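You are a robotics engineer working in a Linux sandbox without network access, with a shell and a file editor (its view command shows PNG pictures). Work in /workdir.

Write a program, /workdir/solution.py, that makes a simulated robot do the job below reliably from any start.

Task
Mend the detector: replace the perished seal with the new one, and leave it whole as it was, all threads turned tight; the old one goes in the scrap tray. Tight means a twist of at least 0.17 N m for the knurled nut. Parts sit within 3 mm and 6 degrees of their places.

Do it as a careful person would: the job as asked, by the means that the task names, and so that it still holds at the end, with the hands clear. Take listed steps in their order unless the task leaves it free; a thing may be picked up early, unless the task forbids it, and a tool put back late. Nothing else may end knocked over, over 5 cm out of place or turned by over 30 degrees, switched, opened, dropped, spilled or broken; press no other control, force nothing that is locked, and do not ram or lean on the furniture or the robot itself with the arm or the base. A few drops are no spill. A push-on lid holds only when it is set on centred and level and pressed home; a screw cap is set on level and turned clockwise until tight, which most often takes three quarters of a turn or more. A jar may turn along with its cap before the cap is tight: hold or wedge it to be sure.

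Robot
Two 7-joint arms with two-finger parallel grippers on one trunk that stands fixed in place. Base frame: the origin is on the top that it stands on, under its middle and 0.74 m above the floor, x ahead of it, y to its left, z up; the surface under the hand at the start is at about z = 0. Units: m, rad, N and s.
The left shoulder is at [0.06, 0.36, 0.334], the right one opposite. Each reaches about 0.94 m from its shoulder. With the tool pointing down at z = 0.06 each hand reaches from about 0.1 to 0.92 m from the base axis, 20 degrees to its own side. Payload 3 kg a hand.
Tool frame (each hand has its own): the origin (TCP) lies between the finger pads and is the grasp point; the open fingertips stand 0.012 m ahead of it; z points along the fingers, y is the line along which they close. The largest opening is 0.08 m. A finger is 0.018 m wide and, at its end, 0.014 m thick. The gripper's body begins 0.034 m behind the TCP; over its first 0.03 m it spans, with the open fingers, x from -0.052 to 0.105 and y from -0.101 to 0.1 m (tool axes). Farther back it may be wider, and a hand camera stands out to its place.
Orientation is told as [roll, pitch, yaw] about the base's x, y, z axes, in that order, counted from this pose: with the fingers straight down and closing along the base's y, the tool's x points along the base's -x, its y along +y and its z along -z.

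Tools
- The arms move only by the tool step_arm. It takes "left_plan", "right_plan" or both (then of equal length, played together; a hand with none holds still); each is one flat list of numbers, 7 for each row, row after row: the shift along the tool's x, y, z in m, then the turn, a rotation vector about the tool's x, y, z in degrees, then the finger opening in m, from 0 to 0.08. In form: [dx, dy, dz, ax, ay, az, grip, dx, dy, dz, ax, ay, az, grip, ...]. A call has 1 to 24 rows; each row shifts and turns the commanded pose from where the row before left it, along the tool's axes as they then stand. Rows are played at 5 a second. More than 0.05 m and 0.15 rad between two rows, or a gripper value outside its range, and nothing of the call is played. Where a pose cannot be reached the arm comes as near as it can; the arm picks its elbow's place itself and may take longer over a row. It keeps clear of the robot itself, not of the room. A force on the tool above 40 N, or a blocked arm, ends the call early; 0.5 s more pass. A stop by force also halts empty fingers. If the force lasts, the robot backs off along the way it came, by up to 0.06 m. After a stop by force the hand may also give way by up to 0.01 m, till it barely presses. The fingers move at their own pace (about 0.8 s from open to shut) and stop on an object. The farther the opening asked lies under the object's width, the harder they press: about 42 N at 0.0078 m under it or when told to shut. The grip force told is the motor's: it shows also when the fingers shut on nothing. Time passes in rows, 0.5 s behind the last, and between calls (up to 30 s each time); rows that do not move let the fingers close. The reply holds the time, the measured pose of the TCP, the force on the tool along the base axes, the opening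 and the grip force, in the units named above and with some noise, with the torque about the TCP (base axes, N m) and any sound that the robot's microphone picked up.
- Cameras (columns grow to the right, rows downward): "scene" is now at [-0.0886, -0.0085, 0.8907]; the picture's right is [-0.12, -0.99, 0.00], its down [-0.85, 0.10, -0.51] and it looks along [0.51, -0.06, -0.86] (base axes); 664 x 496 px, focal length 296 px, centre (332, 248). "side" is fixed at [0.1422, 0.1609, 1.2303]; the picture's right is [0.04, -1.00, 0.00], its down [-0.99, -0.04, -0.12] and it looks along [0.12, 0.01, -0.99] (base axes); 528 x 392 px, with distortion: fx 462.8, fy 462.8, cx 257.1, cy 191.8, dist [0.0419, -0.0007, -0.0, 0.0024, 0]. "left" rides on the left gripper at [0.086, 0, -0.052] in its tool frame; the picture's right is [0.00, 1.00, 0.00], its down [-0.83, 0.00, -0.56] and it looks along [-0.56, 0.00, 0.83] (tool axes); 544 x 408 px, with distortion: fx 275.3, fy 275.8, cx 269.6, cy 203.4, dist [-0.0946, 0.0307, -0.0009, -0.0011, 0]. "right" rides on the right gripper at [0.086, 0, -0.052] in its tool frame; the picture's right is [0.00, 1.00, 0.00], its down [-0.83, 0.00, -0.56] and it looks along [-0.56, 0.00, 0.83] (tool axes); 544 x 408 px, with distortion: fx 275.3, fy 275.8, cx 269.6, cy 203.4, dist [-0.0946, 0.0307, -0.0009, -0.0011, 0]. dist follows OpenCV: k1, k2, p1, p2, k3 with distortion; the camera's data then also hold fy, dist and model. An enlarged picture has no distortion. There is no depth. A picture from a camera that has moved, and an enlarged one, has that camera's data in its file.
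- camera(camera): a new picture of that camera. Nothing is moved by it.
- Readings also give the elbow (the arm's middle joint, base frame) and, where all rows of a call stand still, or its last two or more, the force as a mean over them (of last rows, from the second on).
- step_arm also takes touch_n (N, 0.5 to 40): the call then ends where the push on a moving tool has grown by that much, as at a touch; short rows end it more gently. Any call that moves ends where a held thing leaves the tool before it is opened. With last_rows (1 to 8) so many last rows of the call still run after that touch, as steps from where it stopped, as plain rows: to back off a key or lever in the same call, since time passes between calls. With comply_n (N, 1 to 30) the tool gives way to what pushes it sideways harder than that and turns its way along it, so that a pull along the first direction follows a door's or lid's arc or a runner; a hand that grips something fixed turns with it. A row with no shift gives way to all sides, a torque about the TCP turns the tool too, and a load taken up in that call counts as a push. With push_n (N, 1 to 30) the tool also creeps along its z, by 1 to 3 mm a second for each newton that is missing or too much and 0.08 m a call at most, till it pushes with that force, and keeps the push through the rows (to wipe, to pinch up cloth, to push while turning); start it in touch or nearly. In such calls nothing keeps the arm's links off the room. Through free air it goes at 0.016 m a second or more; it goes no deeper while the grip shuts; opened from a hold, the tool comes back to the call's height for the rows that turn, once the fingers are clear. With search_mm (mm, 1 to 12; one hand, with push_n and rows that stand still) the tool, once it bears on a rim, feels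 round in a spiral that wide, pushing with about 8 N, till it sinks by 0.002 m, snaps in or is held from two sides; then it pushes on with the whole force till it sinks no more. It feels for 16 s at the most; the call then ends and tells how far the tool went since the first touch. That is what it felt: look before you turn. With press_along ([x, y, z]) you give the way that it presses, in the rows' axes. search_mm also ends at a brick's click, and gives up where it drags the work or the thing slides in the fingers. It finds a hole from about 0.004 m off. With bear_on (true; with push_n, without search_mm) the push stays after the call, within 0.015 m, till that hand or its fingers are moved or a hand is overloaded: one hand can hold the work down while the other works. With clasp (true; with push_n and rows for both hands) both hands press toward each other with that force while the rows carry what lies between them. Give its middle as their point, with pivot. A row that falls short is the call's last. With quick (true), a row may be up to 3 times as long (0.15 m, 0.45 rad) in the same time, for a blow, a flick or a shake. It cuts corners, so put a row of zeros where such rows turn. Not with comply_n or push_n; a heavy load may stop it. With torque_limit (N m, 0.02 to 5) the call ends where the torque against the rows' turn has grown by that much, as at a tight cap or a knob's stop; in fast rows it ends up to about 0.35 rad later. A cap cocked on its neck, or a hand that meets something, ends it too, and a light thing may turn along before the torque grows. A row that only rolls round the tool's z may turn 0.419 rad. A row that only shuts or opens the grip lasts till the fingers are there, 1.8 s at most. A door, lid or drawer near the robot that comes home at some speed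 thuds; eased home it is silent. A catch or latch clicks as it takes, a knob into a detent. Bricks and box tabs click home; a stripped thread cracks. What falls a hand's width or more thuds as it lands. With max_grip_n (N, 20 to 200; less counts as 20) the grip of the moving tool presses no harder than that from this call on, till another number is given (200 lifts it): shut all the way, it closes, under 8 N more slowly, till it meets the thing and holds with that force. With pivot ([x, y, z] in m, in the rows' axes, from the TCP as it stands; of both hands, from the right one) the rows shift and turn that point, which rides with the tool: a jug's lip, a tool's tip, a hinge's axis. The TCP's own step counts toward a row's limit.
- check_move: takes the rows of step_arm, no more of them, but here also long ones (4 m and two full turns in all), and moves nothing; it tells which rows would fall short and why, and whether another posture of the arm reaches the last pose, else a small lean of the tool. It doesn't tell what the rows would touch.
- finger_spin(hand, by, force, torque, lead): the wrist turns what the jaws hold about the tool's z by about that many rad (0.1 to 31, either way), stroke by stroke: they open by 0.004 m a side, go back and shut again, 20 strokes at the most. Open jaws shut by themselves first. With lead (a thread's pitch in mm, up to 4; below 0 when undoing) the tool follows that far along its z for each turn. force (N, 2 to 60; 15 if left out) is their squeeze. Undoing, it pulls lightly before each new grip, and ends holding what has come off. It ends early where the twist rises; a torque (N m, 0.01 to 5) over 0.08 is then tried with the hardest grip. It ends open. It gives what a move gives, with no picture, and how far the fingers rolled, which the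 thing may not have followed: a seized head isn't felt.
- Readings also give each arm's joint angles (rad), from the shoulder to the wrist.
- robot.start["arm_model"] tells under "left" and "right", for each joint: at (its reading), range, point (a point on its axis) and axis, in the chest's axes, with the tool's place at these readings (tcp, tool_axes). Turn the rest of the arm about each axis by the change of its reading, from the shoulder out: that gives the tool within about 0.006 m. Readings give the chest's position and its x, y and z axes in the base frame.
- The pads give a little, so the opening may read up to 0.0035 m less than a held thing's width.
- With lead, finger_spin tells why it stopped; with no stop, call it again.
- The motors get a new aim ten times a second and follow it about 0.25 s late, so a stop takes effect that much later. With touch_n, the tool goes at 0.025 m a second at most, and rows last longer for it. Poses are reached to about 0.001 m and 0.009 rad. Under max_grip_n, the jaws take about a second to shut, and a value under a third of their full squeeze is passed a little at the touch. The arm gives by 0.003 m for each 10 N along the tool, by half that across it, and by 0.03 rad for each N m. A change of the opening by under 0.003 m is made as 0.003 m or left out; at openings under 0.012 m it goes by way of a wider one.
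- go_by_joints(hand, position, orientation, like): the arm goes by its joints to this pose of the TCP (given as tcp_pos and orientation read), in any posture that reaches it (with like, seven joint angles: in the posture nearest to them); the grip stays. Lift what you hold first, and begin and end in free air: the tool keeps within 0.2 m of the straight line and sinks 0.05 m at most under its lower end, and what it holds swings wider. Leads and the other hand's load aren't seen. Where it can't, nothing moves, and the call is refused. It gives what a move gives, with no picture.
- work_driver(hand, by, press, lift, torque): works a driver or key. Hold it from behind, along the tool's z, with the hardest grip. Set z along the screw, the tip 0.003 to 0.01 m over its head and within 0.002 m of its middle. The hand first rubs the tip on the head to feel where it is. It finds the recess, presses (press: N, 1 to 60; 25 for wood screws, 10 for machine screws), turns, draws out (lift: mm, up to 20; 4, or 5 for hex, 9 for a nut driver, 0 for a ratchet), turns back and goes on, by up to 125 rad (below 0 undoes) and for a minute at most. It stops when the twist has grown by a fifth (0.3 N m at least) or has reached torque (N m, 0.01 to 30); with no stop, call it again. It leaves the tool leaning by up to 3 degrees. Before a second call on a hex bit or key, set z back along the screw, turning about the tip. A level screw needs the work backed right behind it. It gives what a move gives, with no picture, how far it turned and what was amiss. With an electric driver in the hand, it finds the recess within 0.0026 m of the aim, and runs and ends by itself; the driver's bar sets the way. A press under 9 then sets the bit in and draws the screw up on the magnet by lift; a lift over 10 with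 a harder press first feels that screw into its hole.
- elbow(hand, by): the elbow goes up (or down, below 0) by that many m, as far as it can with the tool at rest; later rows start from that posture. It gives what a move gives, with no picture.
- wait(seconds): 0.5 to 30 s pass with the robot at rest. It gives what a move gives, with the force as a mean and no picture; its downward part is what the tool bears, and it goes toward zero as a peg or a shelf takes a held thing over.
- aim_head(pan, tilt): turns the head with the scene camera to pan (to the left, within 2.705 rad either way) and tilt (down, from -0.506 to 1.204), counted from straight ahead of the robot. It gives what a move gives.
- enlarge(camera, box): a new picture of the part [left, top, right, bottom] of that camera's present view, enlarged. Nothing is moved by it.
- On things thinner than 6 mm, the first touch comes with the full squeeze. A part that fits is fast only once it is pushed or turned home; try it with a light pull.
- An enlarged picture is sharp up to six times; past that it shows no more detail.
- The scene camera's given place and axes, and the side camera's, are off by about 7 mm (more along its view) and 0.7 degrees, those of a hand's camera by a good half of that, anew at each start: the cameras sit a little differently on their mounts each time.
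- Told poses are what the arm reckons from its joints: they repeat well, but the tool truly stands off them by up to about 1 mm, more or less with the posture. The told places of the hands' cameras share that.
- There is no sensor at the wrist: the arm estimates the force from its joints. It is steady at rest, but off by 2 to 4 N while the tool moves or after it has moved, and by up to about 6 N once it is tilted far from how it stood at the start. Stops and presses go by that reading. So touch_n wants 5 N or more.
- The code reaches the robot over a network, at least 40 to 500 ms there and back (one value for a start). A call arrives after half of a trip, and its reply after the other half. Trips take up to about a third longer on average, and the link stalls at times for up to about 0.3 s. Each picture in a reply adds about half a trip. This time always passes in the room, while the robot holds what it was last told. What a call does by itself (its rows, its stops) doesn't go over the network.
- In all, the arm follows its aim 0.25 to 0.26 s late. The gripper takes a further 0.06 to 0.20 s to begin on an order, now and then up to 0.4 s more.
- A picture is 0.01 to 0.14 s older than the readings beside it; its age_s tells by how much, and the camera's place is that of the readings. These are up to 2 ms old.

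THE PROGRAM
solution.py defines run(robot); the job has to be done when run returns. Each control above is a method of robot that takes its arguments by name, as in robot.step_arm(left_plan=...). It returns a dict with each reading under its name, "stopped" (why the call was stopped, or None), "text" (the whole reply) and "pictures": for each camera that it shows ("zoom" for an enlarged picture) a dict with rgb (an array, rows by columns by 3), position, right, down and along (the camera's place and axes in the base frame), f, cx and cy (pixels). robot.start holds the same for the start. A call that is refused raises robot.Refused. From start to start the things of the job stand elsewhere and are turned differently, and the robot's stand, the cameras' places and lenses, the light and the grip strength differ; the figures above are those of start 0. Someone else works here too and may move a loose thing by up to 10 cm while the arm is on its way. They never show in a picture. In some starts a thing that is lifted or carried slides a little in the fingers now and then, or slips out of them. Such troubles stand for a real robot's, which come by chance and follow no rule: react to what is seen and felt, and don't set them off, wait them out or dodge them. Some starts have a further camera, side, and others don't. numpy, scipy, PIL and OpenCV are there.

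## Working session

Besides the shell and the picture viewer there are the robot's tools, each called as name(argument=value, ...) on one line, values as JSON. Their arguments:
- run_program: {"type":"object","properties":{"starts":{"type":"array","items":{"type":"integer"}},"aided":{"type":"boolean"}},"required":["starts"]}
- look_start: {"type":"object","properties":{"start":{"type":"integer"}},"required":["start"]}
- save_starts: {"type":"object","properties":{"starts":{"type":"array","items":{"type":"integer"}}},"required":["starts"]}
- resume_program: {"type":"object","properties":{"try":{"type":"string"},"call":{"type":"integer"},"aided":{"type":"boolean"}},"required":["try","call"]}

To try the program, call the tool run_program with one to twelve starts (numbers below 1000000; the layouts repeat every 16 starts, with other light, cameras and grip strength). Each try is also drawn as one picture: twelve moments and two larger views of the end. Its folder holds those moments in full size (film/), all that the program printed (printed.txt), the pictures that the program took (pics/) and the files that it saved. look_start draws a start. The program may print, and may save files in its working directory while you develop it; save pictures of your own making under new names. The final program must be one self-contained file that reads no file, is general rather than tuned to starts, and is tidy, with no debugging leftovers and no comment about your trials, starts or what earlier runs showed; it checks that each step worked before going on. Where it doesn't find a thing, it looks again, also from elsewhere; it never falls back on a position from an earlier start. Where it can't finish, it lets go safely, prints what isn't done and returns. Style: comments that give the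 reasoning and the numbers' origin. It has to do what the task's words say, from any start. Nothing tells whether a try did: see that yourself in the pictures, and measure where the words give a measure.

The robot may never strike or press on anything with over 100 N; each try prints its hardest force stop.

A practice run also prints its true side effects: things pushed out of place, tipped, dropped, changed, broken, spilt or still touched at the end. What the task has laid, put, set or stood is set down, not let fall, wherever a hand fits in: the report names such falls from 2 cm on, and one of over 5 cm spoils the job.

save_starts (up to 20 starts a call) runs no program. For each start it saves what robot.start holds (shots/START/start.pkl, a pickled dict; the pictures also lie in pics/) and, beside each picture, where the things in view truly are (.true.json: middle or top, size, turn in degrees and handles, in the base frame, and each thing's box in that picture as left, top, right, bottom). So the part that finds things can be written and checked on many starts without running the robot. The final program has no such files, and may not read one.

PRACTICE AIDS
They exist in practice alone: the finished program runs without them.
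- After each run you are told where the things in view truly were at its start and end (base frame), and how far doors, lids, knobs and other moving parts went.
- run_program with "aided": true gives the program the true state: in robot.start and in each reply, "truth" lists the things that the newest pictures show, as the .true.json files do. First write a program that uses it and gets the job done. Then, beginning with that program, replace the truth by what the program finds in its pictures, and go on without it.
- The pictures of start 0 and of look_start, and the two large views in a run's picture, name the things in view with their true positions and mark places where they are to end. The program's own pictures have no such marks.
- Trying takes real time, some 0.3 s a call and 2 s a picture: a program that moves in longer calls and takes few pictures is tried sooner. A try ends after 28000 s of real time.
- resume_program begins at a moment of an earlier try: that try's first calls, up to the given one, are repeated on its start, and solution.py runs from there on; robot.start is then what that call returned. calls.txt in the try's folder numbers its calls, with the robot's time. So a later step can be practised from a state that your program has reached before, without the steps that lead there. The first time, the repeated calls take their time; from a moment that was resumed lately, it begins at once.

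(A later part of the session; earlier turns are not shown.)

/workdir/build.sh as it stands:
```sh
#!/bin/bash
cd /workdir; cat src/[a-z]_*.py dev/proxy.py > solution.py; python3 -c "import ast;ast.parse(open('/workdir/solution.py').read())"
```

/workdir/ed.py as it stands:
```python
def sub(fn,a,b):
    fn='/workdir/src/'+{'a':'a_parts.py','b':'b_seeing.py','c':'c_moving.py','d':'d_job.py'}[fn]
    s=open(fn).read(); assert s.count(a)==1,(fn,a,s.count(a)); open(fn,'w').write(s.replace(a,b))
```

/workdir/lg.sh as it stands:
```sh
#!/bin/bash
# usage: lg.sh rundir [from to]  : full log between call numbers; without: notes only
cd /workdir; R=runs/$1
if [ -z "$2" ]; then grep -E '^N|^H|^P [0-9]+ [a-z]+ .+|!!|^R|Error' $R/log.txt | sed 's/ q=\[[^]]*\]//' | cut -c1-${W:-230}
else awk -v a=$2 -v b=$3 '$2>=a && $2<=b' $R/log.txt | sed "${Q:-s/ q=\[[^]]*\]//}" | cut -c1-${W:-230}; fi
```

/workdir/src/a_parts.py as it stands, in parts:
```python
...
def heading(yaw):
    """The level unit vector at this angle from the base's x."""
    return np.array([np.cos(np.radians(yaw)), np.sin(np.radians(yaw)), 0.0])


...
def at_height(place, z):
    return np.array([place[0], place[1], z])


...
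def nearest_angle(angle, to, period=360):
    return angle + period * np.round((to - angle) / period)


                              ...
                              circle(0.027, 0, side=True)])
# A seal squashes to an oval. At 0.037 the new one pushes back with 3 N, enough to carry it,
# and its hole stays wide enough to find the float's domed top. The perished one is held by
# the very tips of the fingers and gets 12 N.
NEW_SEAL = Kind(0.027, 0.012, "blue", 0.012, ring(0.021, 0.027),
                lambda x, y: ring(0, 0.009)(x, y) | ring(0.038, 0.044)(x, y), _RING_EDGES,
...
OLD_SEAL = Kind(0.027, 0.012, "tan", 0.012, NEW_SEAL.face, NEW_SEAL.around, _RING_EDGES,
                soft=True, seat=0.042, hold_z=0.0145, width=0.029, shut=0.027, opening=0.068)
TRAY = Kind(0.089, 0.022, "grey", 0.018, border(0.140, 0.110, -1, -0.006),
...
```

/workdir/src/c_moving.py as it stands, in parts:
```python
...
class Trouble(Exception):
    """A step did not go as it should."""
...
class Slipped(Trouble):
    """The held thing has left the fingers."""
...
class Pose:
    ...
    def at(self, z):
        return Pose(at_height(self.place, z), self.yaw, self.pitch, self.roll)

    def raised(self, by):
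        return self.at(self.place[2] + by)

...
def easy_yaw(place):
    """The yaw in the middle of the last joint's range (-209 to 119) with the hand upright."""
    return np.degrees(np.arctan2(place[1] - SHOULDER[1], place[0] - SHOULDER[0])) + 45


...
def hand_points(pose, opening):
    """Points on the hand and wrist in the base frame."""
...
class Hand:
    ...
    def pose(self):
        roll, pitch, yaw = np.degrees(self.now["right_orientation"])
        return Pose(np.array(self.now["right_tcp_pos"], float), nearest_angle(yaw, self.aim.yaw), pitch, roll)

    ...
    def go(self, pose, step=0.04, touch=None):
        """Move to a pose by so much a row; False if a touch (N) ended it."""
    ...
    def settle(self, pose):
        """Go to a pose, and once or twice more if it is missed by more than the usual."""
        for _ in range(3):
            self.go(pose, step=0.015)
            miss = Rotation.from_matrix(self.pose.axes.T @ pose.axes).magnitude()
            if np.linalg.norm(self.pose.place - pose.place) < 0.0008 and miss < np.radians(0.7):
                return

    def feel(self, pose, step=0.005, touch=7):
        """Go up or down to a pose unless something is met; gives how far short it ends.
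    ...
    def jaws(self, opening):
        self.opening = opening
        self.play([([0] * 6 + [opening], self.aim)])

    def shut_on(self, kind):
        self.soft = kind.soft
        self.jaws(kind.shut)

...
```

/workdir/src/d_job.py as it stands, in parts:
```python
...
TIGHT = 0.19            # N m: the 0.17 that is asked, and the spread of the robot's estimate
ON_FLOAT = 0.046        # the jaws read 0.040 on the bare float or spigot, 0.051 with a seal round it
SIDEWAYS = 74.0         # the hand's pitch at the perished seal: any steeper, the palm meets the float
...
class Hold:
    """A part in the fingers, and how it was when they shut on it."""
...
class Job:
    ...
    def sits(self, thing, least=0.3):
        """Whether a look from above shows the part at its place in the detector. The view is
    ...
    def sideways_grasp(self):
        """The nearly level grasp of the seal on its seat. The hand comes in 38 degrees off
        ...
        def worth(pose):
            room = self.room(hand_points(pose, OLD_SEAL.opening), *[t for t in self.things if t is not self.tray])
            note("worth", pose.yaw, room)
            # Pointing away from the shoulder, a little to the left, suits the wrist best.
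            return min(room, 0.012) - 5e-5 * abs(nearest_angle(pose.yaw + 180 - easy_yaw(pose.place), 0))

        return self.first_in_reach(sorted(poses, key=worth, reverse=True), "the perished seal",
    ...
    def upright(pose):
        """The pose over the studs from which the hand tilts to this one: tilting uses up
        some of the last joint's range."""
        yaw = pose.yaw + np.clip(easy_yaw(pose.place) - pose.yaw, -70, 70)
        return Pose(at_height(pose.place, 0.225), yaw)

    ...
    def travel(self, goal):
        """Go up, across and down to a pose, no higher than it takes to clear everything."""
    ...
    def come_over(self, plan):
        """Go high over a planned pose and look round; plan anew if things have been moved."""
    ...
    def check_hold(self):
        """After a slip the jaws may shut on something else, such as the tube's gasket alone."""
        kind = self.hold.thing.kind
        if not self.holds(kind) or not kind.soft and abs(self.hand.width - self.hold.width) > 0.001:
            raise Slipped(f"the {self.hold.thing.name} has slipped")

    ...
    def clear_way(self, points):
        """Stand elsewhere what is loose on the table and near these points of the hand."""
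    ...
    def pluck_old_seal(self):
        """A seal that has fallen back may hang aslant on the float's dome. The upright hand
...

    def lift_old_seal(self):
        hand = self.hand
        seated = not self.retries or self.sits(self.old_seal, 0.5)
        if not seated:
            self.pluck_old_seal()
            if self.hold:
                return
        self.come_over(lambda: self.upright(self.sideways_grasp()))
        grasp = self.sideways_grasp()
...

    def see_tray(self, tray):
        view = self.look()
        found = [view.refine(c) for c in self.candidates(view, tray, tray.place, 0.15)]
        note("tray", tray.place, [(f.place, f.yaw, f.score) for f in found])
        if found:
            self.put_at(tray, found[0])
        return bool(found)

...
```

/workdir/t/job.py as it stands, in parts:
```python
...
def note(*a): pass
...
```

```bash
cd /workdir; grep -n "OLD_SEAL = " -B4 -A2 old/src_049/a_parts.py; python3 - <<'P'
from ed import sub
sub('a','''# A seal squashes to an oval. At 0.037 the new one pushes back with 3 N, enough to carry it,
# and its hole stays wide enough to find the float's domed top. The perished one is held by
# the very tips of the fingers and gets 12 N.
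''','''# A seal squashes to an oval. At 0.037 it pushes back with 3 N, enough to carry it, and its
# hole stays wide enough to find the float's domed top. The jaws then also miss the float,
# which is loose and 0.030 thick.
''')
sub('a','width=0.029, shut=0.027, opening=0.068','width=0.036, shut=0.036, opening=0.068')
sub('d','ON_FLOAT = 0.046        # the jaws read 0.040 on the bare float or spigot, 0.051 with a seal round it',
        'ON_FLOAT = 0.046        # the jaws read 0.040 on the bare spigot, 0.051 on a seal round it or the float')
sub('d','''            # Pointing away from the shoulder, a little to the left, suits the wrist best.
            return min(room, 0.012) - 5e-5 * abs(nearest_angle(pose.yaw + 180 - easy_yaw(pose.place), 0))
''','''            # The wrist likes the fingers to point 30 degrees left of the line from the shoulder,
            # or more; further right, its fifth joint comes to its end.
            return min(room, 0.012) - 5e-5 * ((pose.yaw + 195 - easy_yaw(pose.place)) % 360)
''')
sub('d','''            note("worth", pose.yaw, room)
''','')
old=open('src/d_job.py').read()
a=old.index('    def lift_old_seal(self):'); b=old.index('    def see_tray(self, tray):')
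new='''    def shut_on_old_seal(self, pose):
        """Come down to this pose and shut; False, with the jaws open again, if it is not there."""
        hand = self.hand
        # Stopped 0.0045 short, the fingers' lower edges still overlap the seal by 0.003.
        if hand.feel(pose, step=0.002) > 0.0045:
            raise Trouble("the hand met something on the way down to the perished seal")
        hand.shut_on(OLD_SEAL)
        if hand.width > ON_FLOAT:
            return True
        hand.jaws(OLD_SEAL.opening)
        return False

    def tip_old_seal(self, grasp):
        """On its seat the seal is to be had only by the pads' lower corners. It would drop out
        of those when it leaves the float, for it goes oval at once and sinks by some mm. So
        lean it on the spigot's rim, 0.017 high, where the middle of the pads can take it."""
        hand = self.hand
        up = grasp.at(hand.pose.place[2] + 0.021)
        back = Pose(up.place + 0.0035 * heading(up.yaw), up.yaw, up.pitch)
        if hand.feel(up, step=0.004, touch=15):
            raise Trouble("the perished seal does not come up")
        hand.go(back)
        hand.feel(back.raised(-0.005), step=0.002)
        hand.jaws(OLD_SEAL.opening)

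    def lift_old_seal(self):
        hand = self.hand
        seated = not self.retries or self.sits(self.old_seal, 0.5)
        if not seated:
            self.pluck_old_seal()
            if self.hold:
                return
        self.come_over(lambda: self.upright(self.sideways_grasp()))
        grasp = self.sideways_grasp()
        self.clear_way(hand_points(grasp, OLD_SEAL.opening))
        hand.opening = OLD_SEAL.opening
        self.travel(self.upright(grasp))
        note("sideways", grasp.place, grasp.yaw)
        hand.go(grasp.at(0.225))
        hand.settle(grasp.at(0.195))
        if hand.feel(grasp.at(0.075)):
            raise Trouble("the hand met something on the way down between the studs")
        if seated and self.shut_on_old_seal(grasp):
            self.tip_old_seal(grasp)
        # One that has fallen back by itself may lean any way, with one side 0.02 higher.
        if not any(self.shut_on_old_seal(grasp.raised(rise)) for rise in (0.004 if seated else 0.007, 0)):
            self.old_seal.place = at_height(self.old_seal.place, 0)
            raise Trouble("the perished seal is no longer on its seat")
        self.hold = Hold(self.old_seal, hand.pose, hand.width)
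        if hand.feel(grasp.at(0.09), step=0.004, touch=15) or hand.width < ON_FLOAT:
            raise Slipped("the perished seal does not come up")
        hand.feel(grasp.at(0.13), step=0.002, touch=15)
        self.check_hold()
        hand.go(grasp.at(0.225), step=0.01)

'''
open('src/d_job.py','w').write(old[:a]+new+old[b:])
P
./build.sh
```

```text
149-# and its hole stays wide enough to find the float's domed top.
150-NEW_SEAL = Kind(0.027, 0.012, "blue", 0.012, ring(0.021, 0.027),
151-                lambda x, y: ring(0, 0.009)(x, y) | ring(0.038, 0.044)(x, y), _RING_EDGES,
152-                soft=True, seat=0.042, hold_z=0.0145, width=0.0365, shut=0.037, opening=0.072)
153:OLD_SEAL = Kind(0.027, 0.012, "tan", 0.012, NEW_SEAL.face, NEW_SEAL.around, _RING_EDGES,
154-                soft=True, seat=0.042, hold_z=0.0145, width=0.0363, shut=0.036, opening=0.068)
155-TRAY = Kind(0.089, 0.022, "grey", 0.018, border(0.140, 0.110, -1, -0.006),
```

run_program(starts=[38,46,13,25,22,41,42,43,44,45,47,48], aided=true)

```text
start 38: the program ran to its end; ended at 763 s after 401 calls; force stops 0; side effects: none; picture: runs/059_start38/film.png
truly, at the start (base frame, m): detector float middle [0.335, 0.14, 0.073], turned -90.0 degrees; seal middle [0.353, -0.003, 0.006], turned -176.0 degrees; sight tube middle [0.335, 0.14, 0.094], turned -90.0 degrees; vent head middle [0.335, 0.14, 0.164], turned -90.0 degrees; knurled nut middle [0.335, 0.181, 0.163], turned -90.0 degrees; knurled nut middle [0.335, 0.099, 0.163], turned -90.0 degrees; perished seal middle [0.335, 0.14, 0.048], turned -90.0 degrees; scrap tray top [0.398, -0.196, 0.004], turned -112.0 degrees; leaflet middle [0.502, 0.358, 0.133], turned -83.0 degrees; scrap tray middle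 [0.398, -0.196, 0.011], turned -112.0 degrees
truly, at the end (base frame, m): detector float middle [0.335, 0.14, 0.073], turned -90.0 degrees; seal middle [0.335, 0.14, 0.048], turned 155.0 degrees; sight tube middle [0.335, 0.14, 0.094], turned -89.0 degrees; vent head middle [0.335, 0.14, 0.164], turned -90.0 degrees; knurled nut middle [0.335, 0.181, 0.163], turned -95.0 degrees; knurled nut middle [0.335, 0.099, 0.163], turned 63.0 degrees; perished seal middle [0.4, -0.196, 0.01], turned -68.0 degrees; scrap tray top [0.398, -0.196, 0.004], turned -112.0 degrees; leaflet middle [0.502, 0.358, 0.133], turned -83.0 degrees
Done: the new seal is in, the perished one in the scrap tray, and both nuts are tight.

start 46: the program ran to its end; ended at 808 s after 386 calls; force stops 0; side effects: none; picture: runs/059_start46/film.png
truly, at the start (base frame, m): seal middle [0.288, 0.078, 0.006], turned 22.0 degrees; sight tube middle [0.185, 0.19, 0.094], turned -90.0 degrees; vent head middle [0.185, 0.19, 0.164], turned -90.0 degrees; knurled nut middle [0.185, 0.231, 0.163], turned -90.0 degrees; knurled nut middle [0.185, 0.149, 0.163], turned -90.0 degrees; perished seal middle [0.185, 0.19, 0.048], turned -90.0 degrees; scrap tray top [0.161, -0.17, 0.004], turned -126.0 degrees; leaflet middle [0.448, 0.422, 0.133], turned -81.0 degrees
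truly, at the end (base frame, m): seal middle [0.185, 0.191, 0.048], turned 48.0 degrees; sight tube middle [0.186, 0.19, 0.094], turned -86.0 degrees; vent head middle [0.185, 0.189, 0.164], turned -89.0 degrees; knurled nut middle [0.185, 0.231, 0.163], turned 118.0 degrees; knurled nut middle [0.185, 0.149, 0.163], turned 36.0 degrees; perished seal middle [0.162, -0.17, 0.01], turned 9.0 degrees; scrap tray top [0.161, -0.17, 0.004], turned -126.0 degrees; leaflet middle [0.448, 0.422, 0.133], turned -81.0 degrees; door lever middle [0.672, 1.062, 0.281], turned to -0.0 degrees (shut 0.0, open 40.0)
truly, parts that move: door lever turns from 0 (shut) to 40 (open) degrees: -0 at the start, -0 to -0 on the way, -0 at the end
Done: the new seal is in, the perished one in the scrap tray, and both nuts are tight.

start 13: the program ran to its end; ended at 800 s after 385 calls; force stops 0; side effects: none; picture: runs/059_start13/film.png
truly, at the start (base frame, m): seal middle [0.299, -0.037, 0.006], turned -156.0 degrees; sight tube middle [0.265, 0.074, 0.094], turned -135.0 degrees; vent head middle [0.265, 0.074, 0.164], turned -135.0 degrees; knurled nut middle [0.294, 0.103, 0.163], turned -135.0 degrees; knurled nut middle [0.236, 0.045, 0.163], turned -135.0 degrees; perished seal middle [0.265, 0.074, 0.048], turned -135.0 degrees; scrap tray top [0.138, -0.086, 0.004], turned -148.0 degrees; leaflet middle [0.614, 0.026, 0.133], turned -135.0 degrees
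truly, at the end (base frame, m): seal middle [0.265, 0.074, 0.048], turned 158.0 degrees; sight tube middle [0.266, 0.074, 0.094], turned -72.0 degrees; vent head middle [0.265, 0.074, 0.164], turned -134.0 degrees; knurled nut middle [0.294, 0.103, 0.163], turned -99.0 degrees; knurled nut middle [0.236, 0.045, 0.163], turned -7.0 degrees; perished seal middle [0.14, -0.087, 0.01], turned 168.0 degrees; scrap tray top [0.138, -0.086, 0.004], turned -148.0 degrees; scrap tray middle [0.138, -0.086, 0.011], turned -148.0 degrees; leaflet middle [0.614, 0.026, 0.133], turned -135.0 degrees
Done: the new seal is in, the perished one in the scrap tray, and both nuts are tight.

start 25: the program ran to its end; ended at 806 s after 391 calls; force stops 0; side effects: none; picture: runs/059_start25/film.png
truly, at the start (base frame, m): seal middle [0.167, -0.024, 0.006], turned -51.0 degrees; sight tube middle [0.135, 0.14, 0.094], turned -90.0 degrees; vent head middle [0.135, 0.14, 0.164], turned -90.0 degrees; knurled nut middle [0.135, 0.181, 0.163], turned -90.0 degrees; knurled nut middle [0.135, 0.099, 0.163], turned -90.0 degrees; perished seal middle [0.135, 0.14, 0.048], turned -90.0 degrees; scrap tray top [0.166, -0.179, 0.004], turned -68.0 degrees; leaflet middle [0.364, 0.443, 0.133], turned -107.0 degrees
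truly, at the end (base frame, m): seal middle [0.135, 0.14, 0.048], turned -31.0 degrees; sight tube middle [0.135, 0.14, 0.094], turned -72.0 degrees; vent head middle [0.136, 0.14, 0.164], turned -90.0 degrees; knurled nut middle [0.135, 0.181, 0.163], turned -165.0 degrees; knurled nut middle [0.135, 0.099, 0.163], turned 31.0 degrees; perished seal middle [0.167, -0.18, 0.01], turned -24.0 degrees; scrap tray top [0.166, -0.179, 0.004], turned -68.0 degrees; leaflet middle [0.364, 0.443, 0.133], turned -107.0 degrees; scrap tray middle [0.166, -0.179, 0.011], turned -68.0 degrees
Done: the new seal is in, the perished one in the scrap tray, and both nuts are tight.

start 22: the program ran to its end; ended at 892 s after 399 calls; force stops 0; side effects: none; picture: runs/059_start22/film.png
truly, at the start (base frame, m): detector float middle [0.335, 0.14, 0.073], turned -90.0 degrees; seal middle [0.353, -0.003, 0.006], turned -176.0 degrees; sight tube middle [0.335, 0.14, 0.094], turned -90.0 degrees; vent head middle [0.335, 0.14, 0.164], turned -90.0 degrees; knurled nut middle [0.335, 0.181, 0.163], turned -90.0 degrees; knurled nut middle [0.335, 0.099, 0.163], turned -90.0 degrees; perished seal middle [0.335, 0.14, 0.048], turned -90.0 degrees; scrap tray top [0.398, -0.196, 0.004], turned -112.0 degrees; leaflet middle [0.502, 0.358, 0.133], turned -83.0 degrees; scrap tray middle [0.398, -0.196, 0.011], turned -112.0 degrees
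truly, at the end (base frame, m): detector float middle [0.335, 0.14, 0.073], turned -90.0 degrees; seal middle [0.336, 0.14, 0.048], turned 154.0 degrees; sight tube middle [0.335, 0.14, 0.094], turned -90.0 degrees; vent head middle [0.336, 0.14, 0.164], turned -90.0 degrees; knurled nut middle [0.335, 0.181, 0.163], turned 57.0 degrees; knurled nut middle [0.335, 0.099, 0.163], turned -37.0 degrees; perished seal middle [0.397, -0.196, 0.01], turned -67.0 degrees; scrap tray top [0.398, -0.196, 0.004], turned -112.0 degrees; leaflet middle [0.502, 0.358, 0.133], turned -83.0 degrees
Done: the new seal is in, the perished one in the scrap tray, and both nuts are tight.

start 41: the program ran to its end; ended at 858 s after 379 calls; force stops 0; side effects: none; picture: runs/059_start41/film.png
truly, at the start (base frame, m): seal middle [0.167, -0.024, 0.006], turned -51.0 degrees; sight tube middle [0.135, 0.14, 0.094], turned -90.0 degrees; vent head middle [0.135, 0.14, 0.164], turned -90.0 degrees; knurled nut middle [0.135, 0.181, 0.163], turned -90.0 degrees; knurled nut middle [0.135, 0.099, 0.163], turned -90.0 degrees; perished seal middle [0.135, 0.14, 0.048], turned -90.0 degrees; scrap tray top [0.166, -0.179, 0.004], turned -68.0 degrees; leaflet middle [0.364, 0.443, 0.133], turned -107.0 degrees
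truly, at the end (base frame, m): seal middle [0.135, 0.14, 0.048], turned -34.0 degrees; sight tube middle [0.136, 0.14, 0.094], turned -72.0 degrees; vent head middle [0.135, 0.14, 0.164], turned -90.0 degrees; knurled nut middle [0.135, 0.181, 0.163], turned 114.0 degrees; knurled nut middle [0.135, 0.099, 0.163], turned 70.0 degrees; perished seal middle [0.171, -0.177, 0.01], turned -23.0 degrees; scrap tray top [0.166, -0.179, 0.004], turned -68.0 degrees; leaflet middle [0.364, 0.443, 0.133], turned -107.0 degrees; scrap tray middle [0.166, -0.179, 0.011], turned -68.0 degrees
Done: the new seal is in, the perished one in the scrap tray, and both nuts are tight.

start 42: the program ran to its end; ended at 1067 s after 604 calls; force stops 0; side effects: none; picture: runs/059_start42/film.png
truly, at the start (base frame, m): detector float middle [0.335, 0.14, 0.073], turned -90.0 degrees; seal middle [0.436, 0.147, 0.006], turned -113.0 degrees; sight tube middle [0.335, 0.14, 0.094], turned -90.0 degrees; vent head middle [0.335, 0.14, 0.164], turned -90.0 degrees; knurled nut middle [0.335, 0.181, 0.163], turned -90.0 degrees; knurled nut middle [0.335, 0.099, 0.163], turned -90.0 degrees; perished seal middle [0.335, 0.14, 0.048], turned -90.0 degrees; scrap tray top [0.394, -0.249, 0.004], turned -51.0 degrees; leaflet middle [0.606, 0.392, 0.133], turned -94.0 degrees
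truly, at the end (base frame, m): detector float middle [0.404, -0.266, 0.027], turned -115.0 degrees; seal middle [0.337, 0.141, 0.06], turned -127.0 degrees; sight tube middle [0.235, 0.015, 0.04], turned -91.0 degrees; top gasket middle [0.235, 0.015, 0.082], turned -91.0 degrees; vent head middle [0.186, 0.19, 0.021], turned -148.0 degrees; knurled nut middle [0.185, 0.09, 0.008], turned 81.0 degrees; knurled nut middle [0.361, -0.011, 0.008], turned 88.0 degrees; perished seal middle [0.381, -0.233, 0.01], turned -146.0 degrees; scrap tray top [0.394, -0.249, 0.004], turned -51.0 degrees; scrap tray middle [0.394, -0.249, 0.011], turned -51.0 degrees
perished seal into the scrap tray: the perished seal has slipped
perished seal into the scrap tray: a part has slipped out of the fingers
perished seal into the scrap tray: a part has slipped out of the fingers
new seal on: the new seal is not on the float
new seal on: the new seal is not to be found
new seal on: the new seal is not to be found
new seal on: the new seal is not to be found
new seal on: the new seal is not to be found
Not done: new seal on, sight tube on, vent head on, second nut on, first nut on, first nut snug, second nut snug, second nut tight, first nut tight, last look

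start 43: the program ran to its end; ended at 790 s after 396 calls; force stops 0; side effects: none; picture: runs/059_start43/film.png
truly, at the start (base frame, m): detector float middle [0.285, 0.19, 0.073], turned -90.0 degrees; seal middle [0.31, 0.001, 0.006], turned 46.0 degrees; sight tube middle [0.285, 0.19, 0.094], turned -90.0 degrees; vent head middle [0.285, 0.19, 0.164], turned -90.0 degrees; knurled nut middle [0.285, 0.231, 0.163], turned -90.0 degrees; knurled nut middle [0.285, 0.149, 0.163], turned -90.0 degrees; perished seal middle [0.285, 0.19, 0.048], turned -90.0 degrees; scrap tray top [0.302, -0.199, 0.004], turned -58.0 degrees; leaflet middle [0.5, 0.508, 0.133], turned -101.0 degrees
truly, at the end (base frame, m): detector float middle [0.285, 0.19, 0.073], turned -90.0 degrees; seal middle [0.285, 0.19, 0.048], turned 31.0 degrees; sight tube middle [0.285, 0.189, 0.094], turned -75.0 degrees; vent head middle [0.285, 0.189, 0.164], turned -90.0 degrees; knurled nut middle [0.285, 0.231, 0.163], turned 119.0 degrees; knurled nut middle [0.285, 0.149, 0.163], turned 48.0 degrees; perished seal middle [0.303, -0.199, 0.01], turned -103.0 degrees; scrap tray top [0.302, -0.199, 0.004], turned -58.0 degrees; leaflet middle [0.5, 0.508, 0.133], turned -101.0 degrees
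Done: the new seal is in, the perished one in the scrap tray, and both nuts are tight.

start 44: the program ran to its end; ended at 788 s after 384 calls; force stops 0; side effects: none; picture: runs/059_start44/film.png
truly, at the start (base frame, m): detector float middle [0.335, 0.14, 0.073], turned -90.0 degrees; seal middle [0.255, -0.049, 0.006], turned 125.0 degrees; sight tube middle [0.335, 0.14, 0.094], turned -90.0 degrees; vent head middle [0.335, 0.14, 0.164], turned -90.0 degrees; knurled nut middle [0.335, 0.181, 0.163], turned -90.0 degrees; knurled nut middle [0.335, 0.099, 0.163], turned -90.0 degrees; perished seal middle [0.335, 0.14, 0.048], turned -90.0 degrees; scrap tray top [0.247, -0.201, 0.004], turned -54.0 degrees; leaflet middle [0.599, 0.376, 0.133], turned -95.0 degrees
truly, at the end (base frame, m): detector float middle [0.335, 0.14, 0.073], turned -90.0 degrees; seal middle [0.335, 0.14, 0.048], turned 120.0 degrees; sight tube middle [0.335, 0.139, 0.094], turned -90.0 degrees; vent head middle [0.335, 0.139, 0.164], turned -90.0 degrees; knurled nut middle [0.335, 0.181, 0.163], turned -152.0 degrees; knurled nut middle [0.335, 0.099, 0.163], turned 34.0 degrees; perished seal middle [0.25, -0.201, 0.01], turned -9.0 degrees; scrap tray top [0.247, -0.201, 0.004], turned -54.0 degrees; leaflet middle [0.599, 0.376, 0.133], turned -95.0 degrees
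Done: the new seal is in, the perished one in the scrap tray, and both nuts are tight.

start 45: the program ran to its end; ended at 790 s after 425 calls; force stops 0; side effects: none; picture: runs/059_start45/film.png
truly, at the start (base frame, m): seal middle [0.299, -0.038, 0.006], turned -156.0 degrees; sight tube middle [0.265, 0.074, 0.094], turned -135.0 degrees; vent head middle [0.265, 0.074, 0.164], turned -135.0 degrees; knurled nut middle [0.294, 0.103, 0.163], turned -135.0 degrees; knurled nut middle [0.236, 0.045, 0.163], turned -135.0 degrees; perished seal middle [0.265, 0.074, 0.048], turned -135.0 degrees; scrap tray top [0.138, -0.086, 0.004], turned -148.0 degrees; leaflet middle [0.614, 0.025, 0.133], turned -135.0 degrees
truly, at the end (base frame, m): seal middle [0.265, 0.074, 0.048], turned 159.0 degrees; sight tube middle [0.265, 0.073, 0.094], turned -120.0 degrees; vent head middle [0.266, 0.074, 0.164], turned -135.0 degrees; knurled nut middle [0.294, 0.103, 0.163], turned -78.0 degrees; knurled nut middle [0.236, 0.045, 0.163], turned -15.0 degrees; perished seal middle [0.142, -0.084, 0.01], turned 167.0 degrees; scrap tray top [0.138, -0.086, 0.004], turned -148.0 degrees; scrap tray middle [0.138, -0.086, 0.011], turned -148.0 degrees; leaflet middle [0.614, 0.025, 0.133], turned -135.0 degrees
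Done: the new seal is in, the perished one in the scrap tray, and both nuts are tight.

start 47: the program ran to its end; ended at 748 s after 387 calls; force stops 0; side effects: none; picture: runs/059_start47/film.png
truly, at the start (base frame, m): detector float middle [0.335, 0.14, 0.073], turned -90.0 degrees; seal middle [0.139, 0.008, 0.006], turned -134.0 degrees; sight tube middle [0.335, 0.14, 0.094], turned -90.0 degrees; vent head middle [0.335, 0.14, 0.164], turned -90.0 degrees; knurled nut middle [0.335, 0.181, 0.163], turned -90.0 degrees; knurled nut middle [0.335, 0.099, 0.163], turned -90.0 degrees; perished seal middle [0.335, 0.14, 0.048], turned -90.0 degrees; scrap tray top [0.291, -0.192, 0.004], turned -57.0 degrees; leaflet middle [0.507, 0.492, 0.133], turned -72.0 degrees; scrap tray middle [0.291, -0.192, 0.011], turned -57.0 degrees
truly, at the end (base frame, m): detector float middle [0.335, 0.14, 0.073], turned -90.0 degrees; seal middle [0.335, 0.14, 0.048], turned -129.0 degrees; sight tube middle [0.335, 0.14, 0.094], turned -90.0 degrees; vent head middle [0.336, 0.14, 0.164], turned -90.0 degrees; knurled nut middle [0.335, 0.181, 0.163], turned 116.0 degrees; knurled nut middle [0.335, 0.099, 0.163], turned -42.0 degrees; perished seal middle [0.293, -0.194, 0.01], turned -101.0 degrees; scrap tray top [0.291, -0.192, 0.004], turned -57.0 degrees; leaflet middle [0.507, 0.492, 0.133], turned -72.0 degrees
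Done: the new seal is in, the perished one in the scrap tray, and both nuts are tight.

start 48: the program ran to its end; ended at 802 s after 402 calls; force stops 0; side effects: none; picture: runs/059_start48/film.png
truly, at the start (base frame, m): detector float middle [0.335, 0.14, 0.073], turned -90.0 degrees; seal middle [0.379, -0.017, 0.006], turned -127.0 degrees; sight tube middle [0.335, 0.14, 0.094], turned -90.0 degrees; vent head middle [0.335, 0.14, 0.164], turned -90.0 degrees; knurled nut middle [0.335, 0.181, 0.163], turned -90.0 degrees; knurled nut middle [0.335, 0.099, 0.163], turned -90.0 degrees; perished seal middle [0.335, 0.14, 0.048], turned -90.0 degrees; scrap tray top [0.459, -0.23, 0.004], turned -122.0 degrees; leaflet middle [0.572, 0.515, 0.133], turned -81.0 degrees; scrap tray middle [0.459, -0.23, 0.011], turned -122.0 degrees
truly, at the end (base frame, m): detector float middle [0.335, 0.14, 0.073], turned -90.0 degrees; seal middle [0.335, 0.139, 0.048], turned -152.0 degrees; sight tube middle [0.336, 0.14, 0.094], turned -90.0 degrees; vent head middle [0.336, 0.14, 0.164], turned -90.0 degrees; knurled nut middle [0.335, 0.181, 0.163], turned 139.0 degrees; knurled nut middle [0.335, 0.099, 0.163], turned 23.0 degrees; perished seal middle [0.459, -0.23, 0.01], turned -75.0 degrees; scrap tray top [0.459, -0.23, 0.004], turned -122.0 degrees; leaflet middle [0.572, 0.515, 0.133], turned -81.0 degrees
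second nut off: a part has slipped out of the fingers
Done: the new seal is in, the perished one in the scrap tray, and both nuts are tight.
```

```bash
cd /workdir; cp -r src old/src_059; n=$(grep -m1 ' sideways ' runs/059_start42/log.txt | awk '{print $2}'); ./lg.sh 059_start42 $n $((n+120)) | cut -c1-175
```

```text
m 161 t=356.2 1 [343.1 129.9 224.4] [0.1 0.2 17.8] F[0.5 -1.3 0.7] Mz=-0.04 w=68.2 gf=0.0   
N 161 t=356.2 sideways [0.3427 0.1298 0.0552] -52.07
m 162 t=360.6 18 [342.4 129.7 225.4] [-0.2 73.8 -52.1] F[-2.7 -3.8 1.7] Mz=-0.38 w=68.2 gf=0.1   
m 163 t=362.1 3 [342.1 130.1 194.2] [-0.4 73.8 -52.3] F[-2.1 -1.6 -0.5] Mz=-0.33 w=68.2 gf=0.2   
m 164 t=363.1 1 [342.9 129.9 195.2] [-0.4 73.8 -52.2] F[-2.6 -1.7 -0.2] Mz=-0.37 w=68.2 gf=0.0   
m 165 t=368.8 24 [342.4 130.2 79.7] [-0.4 73.8 -52.3] F[-0.6 -1.0 1.0] Mz=0.01 w=68.2 gf=0.1 {'touch_n': 7}  
m 166 t=369.8 1 [342.7 130.4 74.7] [-0.3 73.8 -52.1] F[-0.8 0.4 1.4] Mz=-0.07 w=68.2 gf=0.2 {'touch_n': 7}  
m 167 t=372.6 10 [343.0 129.8 54.9] [0.4 74.1 -51.7] F[-1.5 -2.5 2.5] Mz=-0.26 w=68.2 gf=0.1 {'touch_n': 7}  
m 168 t=374.0 1 [343.4 129.4 55.0] [0.5 74.1 -51.8] F[-0.7 -2.7 2.2] Mz=-0.28 w=51.3 gf=37.0   
m 169 t=376.1 6 [341.7 130.5 76.1] [0.4 74.1 -51.8] F[-1.2 -2.4 0.4] Mz=-0.20 w=51.3 gf=36.5 {'touch_n': 15}  
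m 170 t=377.1 1 [344.6 126.5 75.4] [0.4 74.1 -51.8] F[-1.2 -0.8 0.1] Mz=-0.17 w=51.3 gf=36.7   
m 171 t=378.6 3 [344.4 128.1 72.5] [-0.5 74.2 -52.4] F[-3.9 -1.9 4.5] Mz=-0.23 w=51.3 gf=36.4 {'touch_n': 7}  
m 172 t=380.2 1 [344.5 128.2 72.3] [-0.4 74.2 -52.3] F[-2.0 -2.1 0.3] Mz=-0.26 w=68.2 gf=0.1   
m 173 t=382.4 7 [343.8 128.5 58.0] [1.0 74.0 -51.4] F[-2.3 -3.0 1.4] Mz=-0.42 w=68.2 gf=0.0 {'touch_n': 7}  
m 174 t=383.9 1 [343.8 128.5 58.1] [-0.1 73.6 -52.5] F[-3.2 -2.7 0.9] Mz=-0.47 w=51.0 gf=37.4   
m 175 t=386.5 9 [342.5 130.0 89.5] [-0.5 74.1 -52.6] F[-2.2 -2.8 0.4] Mz=-0.50 w=51.0 gf=37.4 {'touch_n': 15}  
m 176 t=390.8 21 [340.3 128.2 119.5] [-0.7 74.2 -52.7] F[-4.8 -6.3 -1.6] Mz=-0.36 w=27.1 gf=2.6 {'touch_n': 15} !! stopped in row 17 (right hand): the held thing left the tool
m 177 t=392.8 6 [343.1 128.1 127.7] [0.6 74.4 -51.4] F[-6.0 -10.5 -6.8] Mz=-0.36 w=28.6 gf=4.8 {'touch_n': 15}  
m 178 t=395.6 10 [342.7 133.1 227.0] [-0.4 73.7 -52.3] F[-1.3 -1.6 -0.8] Mz=-0.20 w=27.5 gf=0.1   
N 178 t=395.6 TROUBLE the perished seal has slipped
P 179 right old[337 138 61]t23
H 179 perished seal [-157.2 -1.1 45.2] tilt 23 w 27.5
m 180 t=397.6 1 [342.7 133.2 226.9] [-1.5 73.4 -53.3] F[-1.3 -1.6 -0.2] Mz=-0.18 w=67.3 gf=0.1   
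m 181 t=399.2 4 [343.6 134.0 360.3] [-1.6 73.1 -53.5] F[-1.6 -2.6 2.1] Mz=-0.18 w=67.3 gf=0.1   
m 182 t=403.3 go_by_joints [349.7 -50.0 360.1] [0.0 0.0 92.1] F[0.3 1.1 0.6] Mz=0.01 w=67.3 gf=0.2   
N 182 t=403.3 STEP perished seal into the scrap tray
m 183 t=405.3 5 [336.3 139.9 359.9] [0.1 0.1 90.0] F[2.0 -2.5 -0.5] Mz=-0.01 w=67.3 gf=0.2   
m 184 t=407.3 5 [336.0 139.4 214.8] [0.1 0.0 90.0] F[-0.1 -1.1 1.5] Mz=-0.08 w=67.3 gf=0.1   
P 185 right 
N 185 t=407.3 sits perished seal [ 2.7213 -0.6696  0.    ] 0 0.4444 0.6808
m 187 t=410.0 5 [335.7 139.4 214.7] [0.1 0.0 127.9] F[0.6 -1.3 0.6] Mz=0.02 w=67.3 gf=0.0   
m 188 t=411.2 2 [335.6 139.2 194.5] [0.1 0.0 127.6] F[-0.5 -0.4 2.3] Mz=-0.05 w=67.3 gf=0.0   
m 189 t=414.5 12 [335.3 139.3 135.2] [0.1 0.0 127.6] F[-0.4 -1.4 2.7] Mz=0.05 w=67.3 gf=0.2 {'touch_n': 7}  
m 190 t=418.3 15 [336.0 139.8 92.1] [0.1 0.0 128.1] F[0.7 -1.3 1.3] Mz=0.12 w=67.3 gf=0.0 {'touch_n': 7}  
m 191 t=419.3 1 [336.0 139.7 92.2] [0.1 0.0 128.1] F[0.6 -1.3 1.3] Mz=0.13 w=67.3 gf=0.1   
m 192 t=420.8 1 [336.0 139.8 92.2] [0.1 0.0 128.1] F[0.7 -1.3 1.3] Mz=0.12 w=36.3 gf=0.1   
N 192 t=420.8 pluck 0.0363
m 193 t=425.4 19 [336.0 139.1 129.8] [0.1 0.0 128.1] F[1.9 -1.9 -0.5] Mz=-0.02 w=36.3 gf=0.1   
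m 194 t=428.0 9 [334.7 139.2 214.9] [0.1 0.0 128.1] F[0.5 -1.9 -0.4] Mz=-0.01 w=36.3 gf=0.1   
m 196 t=429.4 1 [334.5 138.7 225.0] [0.1 0.0 128.1] F[0.2 -1.0 -0.6] Mz=0.00 w=36.3 gf=0.1   
m 197 t=433.1 14 [342.8 129.7 224.9] [-0.2 -0.1 17.7] F[-0.3 -1.7 1.5] Mz=0.05 w=36.3 gf=0.1   
P 198 right 
N 198 t=433.1 moved? vent head [0.1865 0.1896 0.    ] [0.2225 0.1816 0.    ] 0.46896616 0
m 200 t=435.8 1 [342.7 129.7 224.8] [-0.2 -0.1 17.9] F[-0.4 -1.3 1.3] Mz=0.03 w=68.4 gf=0.1   
N 200 t=435.8 sideways [0.3427 0.1298 0.0552] -52.07
m 201 t=440.4 19 [342.9 129.4 225.4] [0.3 74.2 -52.1] F[-0.8 -1.7 0.3] Mz=-0.21 w=68.4 gf=0.0   
m 202 t=441.8 3 [342.4 129.8 194.4] [0.4 74.2 -51.8] F[-1.1 -2.4 1.8] Mz=-0.19 w=68.4 gf=0.1   
m 203 t=447.5 24 [342.9 129.9 75.3] [0.2 74.2 -52.0] F[-1.2 -2.8 1.6] Mz=-0.19 w=68.4 gf=0.0 {'touch_n': 7}  
m 204 t=449.7 7 [343.1 130.0 62.7] [0.3 74.2 -51.9] F[-2.2 -2.7 0.5] Mz=-0.29 w=68.4 gf=0.0 {'touch_n': 7}  
m 205 t=451.1 1 [342.7 130.3 63.0] [0.6 74.2 -51.4] F[-1.2 -2.0 1.6] Mz=-0.33 w=51.5 gf=36.7   
m 206 t=453.4 7 [341.9 129.9 90.3] [0.3 74.1 -51.6] F[-0.6 -0.1 -0.1] Mz=-0.05 w=51.5 gf=37.0 {'touch_n': 15}  
m 207 t=456.7 20 [342.7 129.9 115.2] [0.3 74.1 -51.6] F[-1.9 -0.5 0.1] Mz=-0.11 w=37.2 gf=4.0 {'touch_n': 15} !! stopped in row 13 (right hand): the held thing left the tool; 
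m 208 t=458.4 8 [342.5 129.8 124.5] [0.2 74.1 -51.7] F[-2.4 -1.0 -0.4] Mz=-0.28 w=35.0 gf=0.1 {'touch_n': 15} !! stopped in row 6 (right hand): the held thing left the tool; t
N 208 t=458.4 TROUBLE a part has slipped out of the fingers
P 209 right float[334 140 73] old[332 141 62]t23
H 209 perished seal [-55.9 -1.4 23.3] tilt 23 w 35.0
m 210 t=460.3 1 [342.5 129.8 124.4] [0.2 74.1 -51.7] F[-2.2 -0.9 -0.5] Mz=-0.26 w=68.0 gf=0.0   
m 211 t=464.9 19 [342.3 129.5 215.0] [0.1 74.1 -51.8] F[0.3 -1.6 -1.2] Mz=-0.15 w=68.0 gf=0.0 {'touch_n': 15}  
m 212 t=466.6 4 [341.7 129.6 361.2] [0.1 73.9 -51.8] F[-1.0 0.3 0.5] Mz=-0.11 w=68.0 gf=0.0   
m 213 t=470.1 go_by_joints [350.5 -49.4 360.1] [0.1 0.0 91.9] F[-1.1 0.9 1.0] Mz=-0.15 w=68.0 gf=0.1   
N 213 t=470.1 STEP perished seal into the scrap tray
m 214 t=471.9 5 [334.5 139.4 360.0] [-0.1 0.1 90.0] F[-0.3 -1.1 1.4] Mz=0.18 w=68.0 gf=0.0   
m 215 t=473.7 5 [335.5 139.0 214.8] [-0.1 0.0 90.0] F[-0.4 -1.9 1.9] Mz=0.00 w=68.0 gf=0.0   
P 216 right old[332 141 61]t24
N 216 t=473.7 sits perished seal [-3.3366  2.4243  0.    ] 0 0.3387 0.6468
m 218 t=476.4 5 [335.4 138.8 214.7] [0.0 0.0 128.1] F[-0.5 -2.1 0.6] Mz=0.03 w=68.0 gf=0.1   
m 219 t=477.7 2 [335.2 138.8 194.9] [0.0 0.0 127.8] F[1.3 -0.5 2.7] Mz=-0.14 w=68.0 gf=0.2   
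m 220 t=480.9 12 [335.4 139.0 134.8] [0.0 0.0 127.8] F[1.4 -1.0 2.5] Mz=0.07 w=68.0 gf=0.0 {'touch_n': 7}  
m 221 t=484.7 15 [335.0 139.5 91.9] [0.0 0.0 127.8] F[0.6 -1.3 3.4] Mz=0.09 w=68.0 gf=0.1 {'touch_n': 7}  
m 222 t=485.8 1 [335.1 139.4 92.1] [0.0 0.0 127.8] F[0.4 -1.3 3.3] Mz=0.08 w=68.0 gf=0.1   
m 223 t=487.2 1 [335.1 139.4 92.0] [0.0 0.0 127.8] F[0.5 -1.3 3.3] Mz=0.08 w=36.1 gf=0.1   
N 223 t=487.2 pluck 0.0361
m 224 t=491.8 19 [335.6 139.2 130.2] [0.0 0.0 127.8] F[1.0 -0.2 1.5] Mz=-0.13 w=36.1 gf=0.0   
m 225 t=494.4 9 [335.1 138.8 214.7] [0.0 0.0 127.8] F[-0.7 -0.3 0.8] Mz=-0.07 w=36.1 gf=0.0   
m 227 t=495.8 1 [335.0 138.7 225.0] [0.0 -0.1 127.8] F[-1.0 -2.2 0.4] Mz=-0.04 w=36.1 gf=0.1   
m 228 t=499.5 14 [342.4 130.5 225.3] [0.0 -0.1 17.9] F[-0.1 -1.4 1.5] Mz=-0.10 w=36.1 gf=0.2   
P 229 right 
N 229 t=499.5 moved? vent head [0.1865 0.1896 0.    ] [0.2225 0.1816 0.    ] 0.46467263 0
m 231 t=502.1 1 [342.2 130.4 224.9] [-0.1 -0.1 17.9] F[-0.4 -1.7 1.5] Mz=-0.06 w=68.0 gf=0.1   
N 231 t=502.1 sideways [0.3427 0.1298 0.0552] -52.07
m 232 t=506.7 19 [343.6 129.8 225.6] [0.6 74.1 -51.4] F[-0.6 -1.6 0.2] Mz=-0.22 w=68.0 gf=0.0   
m 233 t=508.1 3 [342.8 129.6 194.8] [0.5 74.1 -51.3] F[-2.8 -3.6 2.3] Mz=-0.38 w=68.0 gf=0.1   
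m 234 t=513.8 24 [342.2 129.8 75.1] [0.3 74.1 -51.5] F[-1.1 -1.8 2.2] Mz=-0.07 w=68.0 gf=0.1 {'touch_n': 7}  
m 235 t=516.0 7 [342.4 130.1 62.3] [0.4 74.1 -51.5] F[-2.1 -2.0 1.7] Mz=-0.13 w=68.0 gf=0.1 {'touch_n': 7}  
m 236 t=517.4 1 [346.7 125.1 63.6] [0.2 74.0 -51.5] F[2.1 -12.8 7.9] Mz=-0.25 w=46.9 gf=36.9   
m 237 t=518.9 7 [346.3 125.2 66.0] [-0.9 73.6 -53.0] F[-2.2 -4.6 8.6] Mz=-0.20 w=46.2 gf=36.9 {'touch_n': 15} TOUCH 
m 238 t=522.4 13 [343.2 129.5 88.3] [0.8 73.7 -51.5] F[-2.8 -2.1 -0.1] Mz=-0.38 w=46.2 gf=37.0 {'touch_n': 15}  
m 239 t=525.0 21 [342.6 130.1 107.6] [0.0 73.9 -51.9] F[-1.2 -2.5 0.8] Mz=-0.32 w=36.1 gf=0.1 {'touch_n': 15} !! stopped in row 10 (right hand): the held thing left the tool; 
N 239 t=525.0 TROUBLE a part has slipped out of the fingers
P 240 right float[332 143 75]t12 old[325 152 88]t68
H 240 perished seal [-11.0 -0.3 23.9] tilt 68 w 36.1
m 241 t=526.9 1 [342.6 130.1 107.6] [-0.1 73.9 -52.0] F[-1.2 -2.4 0.6] Mz=-0.31 w=68.0 gf=0.1   
m 242 t=532.1 22 [342.3 129.7 214.8] [-0.3 73.9 -52.2] F[-1.4 -3.1 0.5] Mz=-0.52 w=68.0 gf=0.0 {'touch_n': 15}  
m 243 t=533.9 4 [342.4 129.7 360.2] [-0.2 73.8 -52.1] F[-1.5 -2.4 -0.6] Mz=-0.28 w=68.0 gf=0.0   
m 244 t=537.4 go_by_joints [349.9 -49.8 360.3] [-0.1 -0.2 92.0] F[1.1 0.2 0.1] Mz=-0.02 w=68.0 gf=0.0   
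N 244 t=537.4 STEP perished seal into the scrap tray
m 245 t=539.3 5 [336.0 140.2 359.3] [0.1 0.2 89.8] F[-1.4 -2.5 -0.1] Mz=0.00 w=68.0 gf=0.1   
m 246 t=541.1 5 [334.8 138.3 214.4] [0.1 0.3 89.8] F[1.5 -0.9 1.8] Mz=-0.11 w=68.0 gf=0.2   
P 247 right 
N 247 t=541.1 sits perished seal [-0.2912  2.7812  0.    ] 0 0.3511 0.1917
m 249 t=543.8 5 [335.0 138.1 215.5] [0.1 -0.2 128.1] F[2.2 -0.5 1.1] Mz=-0.08 w=68.0 gf=0.1   
m 250 t=545.0 2 [335.2 139.8 195.3] [-0.3 0.1 127.9] F[1.1 -1.2 1.9] Mz=-0.05 w=68.0 gf=0.1   
m 251 t=548.5 13 [335.3 139.5 134.9] [-0.3 0.1 127.8] F[0.6 -0.2 1.1] Mz=0.07 w=68.0 gf=0.0 {'touch_n': 7}  
m 252 t=552.3 15 [335.7 139.7 91.3] [0.1 -0.2 127.9] F[0.2 -0.5 2.0] Mz=0.08 w=68.0 gf=0.1 {'touch_n': 7}  
m 253 t=553.4 1 [335.8 139.6 91.4] [0.1 -0.2 127.8] F[0.3 -0.5 1.9] Mz=0.08 w=68.0 gf=0.0   
m 254 t=555.3 1 [334.5 137.3 90.4] [0.3 0.2 127.8] F[-1.7 -5.3 2.6] Mz=0.09 w=39.2 gf=10.8   
N 254 t=555.3 pluck 0.0392
m 255 t=560.1 20 [336.3 141.1 131.1] [-0.1 0.2 127.8] F[0.3 -1.5 -1.1] Mz=-0.02 w=37.0 gf=3.2   
m 256 t=562.8 9 [334.6 138.3 215.0] [-0.5 -0.3 127.9] F[0.5 0.8 2.3] Mz=-0.10 w=37.0 gf=2.6   
m 258 t=564.2 1 [334.4 138.3 225.2] [-0.4 -0.3 127.9] F[0.3 -0.1 0.5] Mz=-0.06 w=37.0 gf=2.9   
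m 259 t=567.8 14 [395.0 -249.6 223.8] [-0.3 44.5 127.7] F[1.5 -0.2 1.2] Mz=0.00 w=36.7 gf=2.9   
P 260 right float[405 -256 212]t67 old[395 -237 212]t120
H 260 perished seal [-15.4 -7.7 -7.0] tilt 120 w 36.7
m 261 t=570.2 4 [392.9 -250.0 129.4] [0.3 45.1 127.7] F[1.4 -0.6 0.4] Mz=0.10 w=36.7 gf=2.2   
P 262 right float[403 -257 117]t68 old[393 -238 117]t120
H 262 perished seal [-15.4 -7.4 -6.5] tilt 120 w 36.7
N 262 t=570.2 tray [ 0.398 -0.256  0.   ] (([ 0.3998 -0.2647  0.    ] 38.6 0.3254))
m 264 t=572.2 1 [394.2 -259.4 130.3] [0.3 45.1 128.6] F[1.8 -0.8 -0.1] Mz=-0.04 w=36.7 gf=2.9   
m 265 t=573.9 4 [395.3 -259.0 59.9] [0.3 45.1 128.6] F[2.9 0.6 1.3] Mz=-0.11 w=36.7 gf=2.4   
m 266 t=576.7 10 [394.9 -258.7 32.2] [0.3 45.1 128.6] F[2.1 -0.8 2.0] Mz=0.07 w=36.3 gf=0.0 {'touch_n': 7}  
m 267 t=578.0 1 [394.7 -258.6 32.1] [-0.2 45.4 128.2] F[2.4 -1.0 1.8] Mz=0.03 w=58.3 gf=0.0   
m 268 t=579.9 5 [394.5 -258.1 129.5] [-0.2 45.3 128.8] F[1.8 -0.9 1.0] Mz=0.08 w=58.3 gf=0.2   
P 269 right float[404 -266 27]t69 old[381 -233 10]t180
N 269 t=579.9 in tray (([ 0.3823 -0.2338  0.004 ] 0.698 0.7497))
m 270 t=581.9 3 [394.1 -258.3 239.7] [-0.2 45.1 128.9] F[0.6 -0.2 0.9] Mz=0.15 w=58.3 gf=0.0   
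m 271 t=585.7 15 [336.2 139.3 239.9] [0.0 0.2 60.9] F[0.5 -1.7 -0.2] Mz=0.01 w=58.3 gf=0.2   
N 271 t=585.7 STEP new seal on
m 273 t=589.2 11 [438.6 144.8 240.0] [0.1 -0.1 143.4] F[-0.9 -1.5 1.1] Mz=0.04 w=58.3 gf=0.1   
m 274 t=590.2 1 [438.1 145.0 226.1] [0.0 -0.1 143.1] F[0.2 -1.2 1.1] Mz=-0.19 w=58.3 gf=0.1   
P 275 right 
m 276 t=593.0 6 [438.3 145.4 56.8] [0.1 -0.1 143.1] F[0.7 -1.6 1.3] Mz=0.12 w=58.3 gf=0.0   
P 277 right tray[394 -249 11]y-51
N 277 t=593.0 close new seal [0.4377 0.1451 0.    ] (([0.4368 0.1465 0.    ] 0 1 ))
m 279 t=595.5 1 [437.2 145.9 56.8] [-0.1 0.2 143.6] F[1.1 -2.6 1.6] Mz=0.06 w=72.2 gf=0.1   
m 280 t=596.8 2 [437.2 146.9 31.5] [-0.1 0.2 143.6] F[-0.7 -1.4 1.2] Mz=0.05 w=72.2 gf=0.1   
m 281 t=598.4 4 [437.0 146.2 14.8] [-0.1 0.2 143.1] F[-1.1 -0.8 2.6] Mz=-0.02 w=72.2 gf=0.2 {'touch_n': 7}  
```

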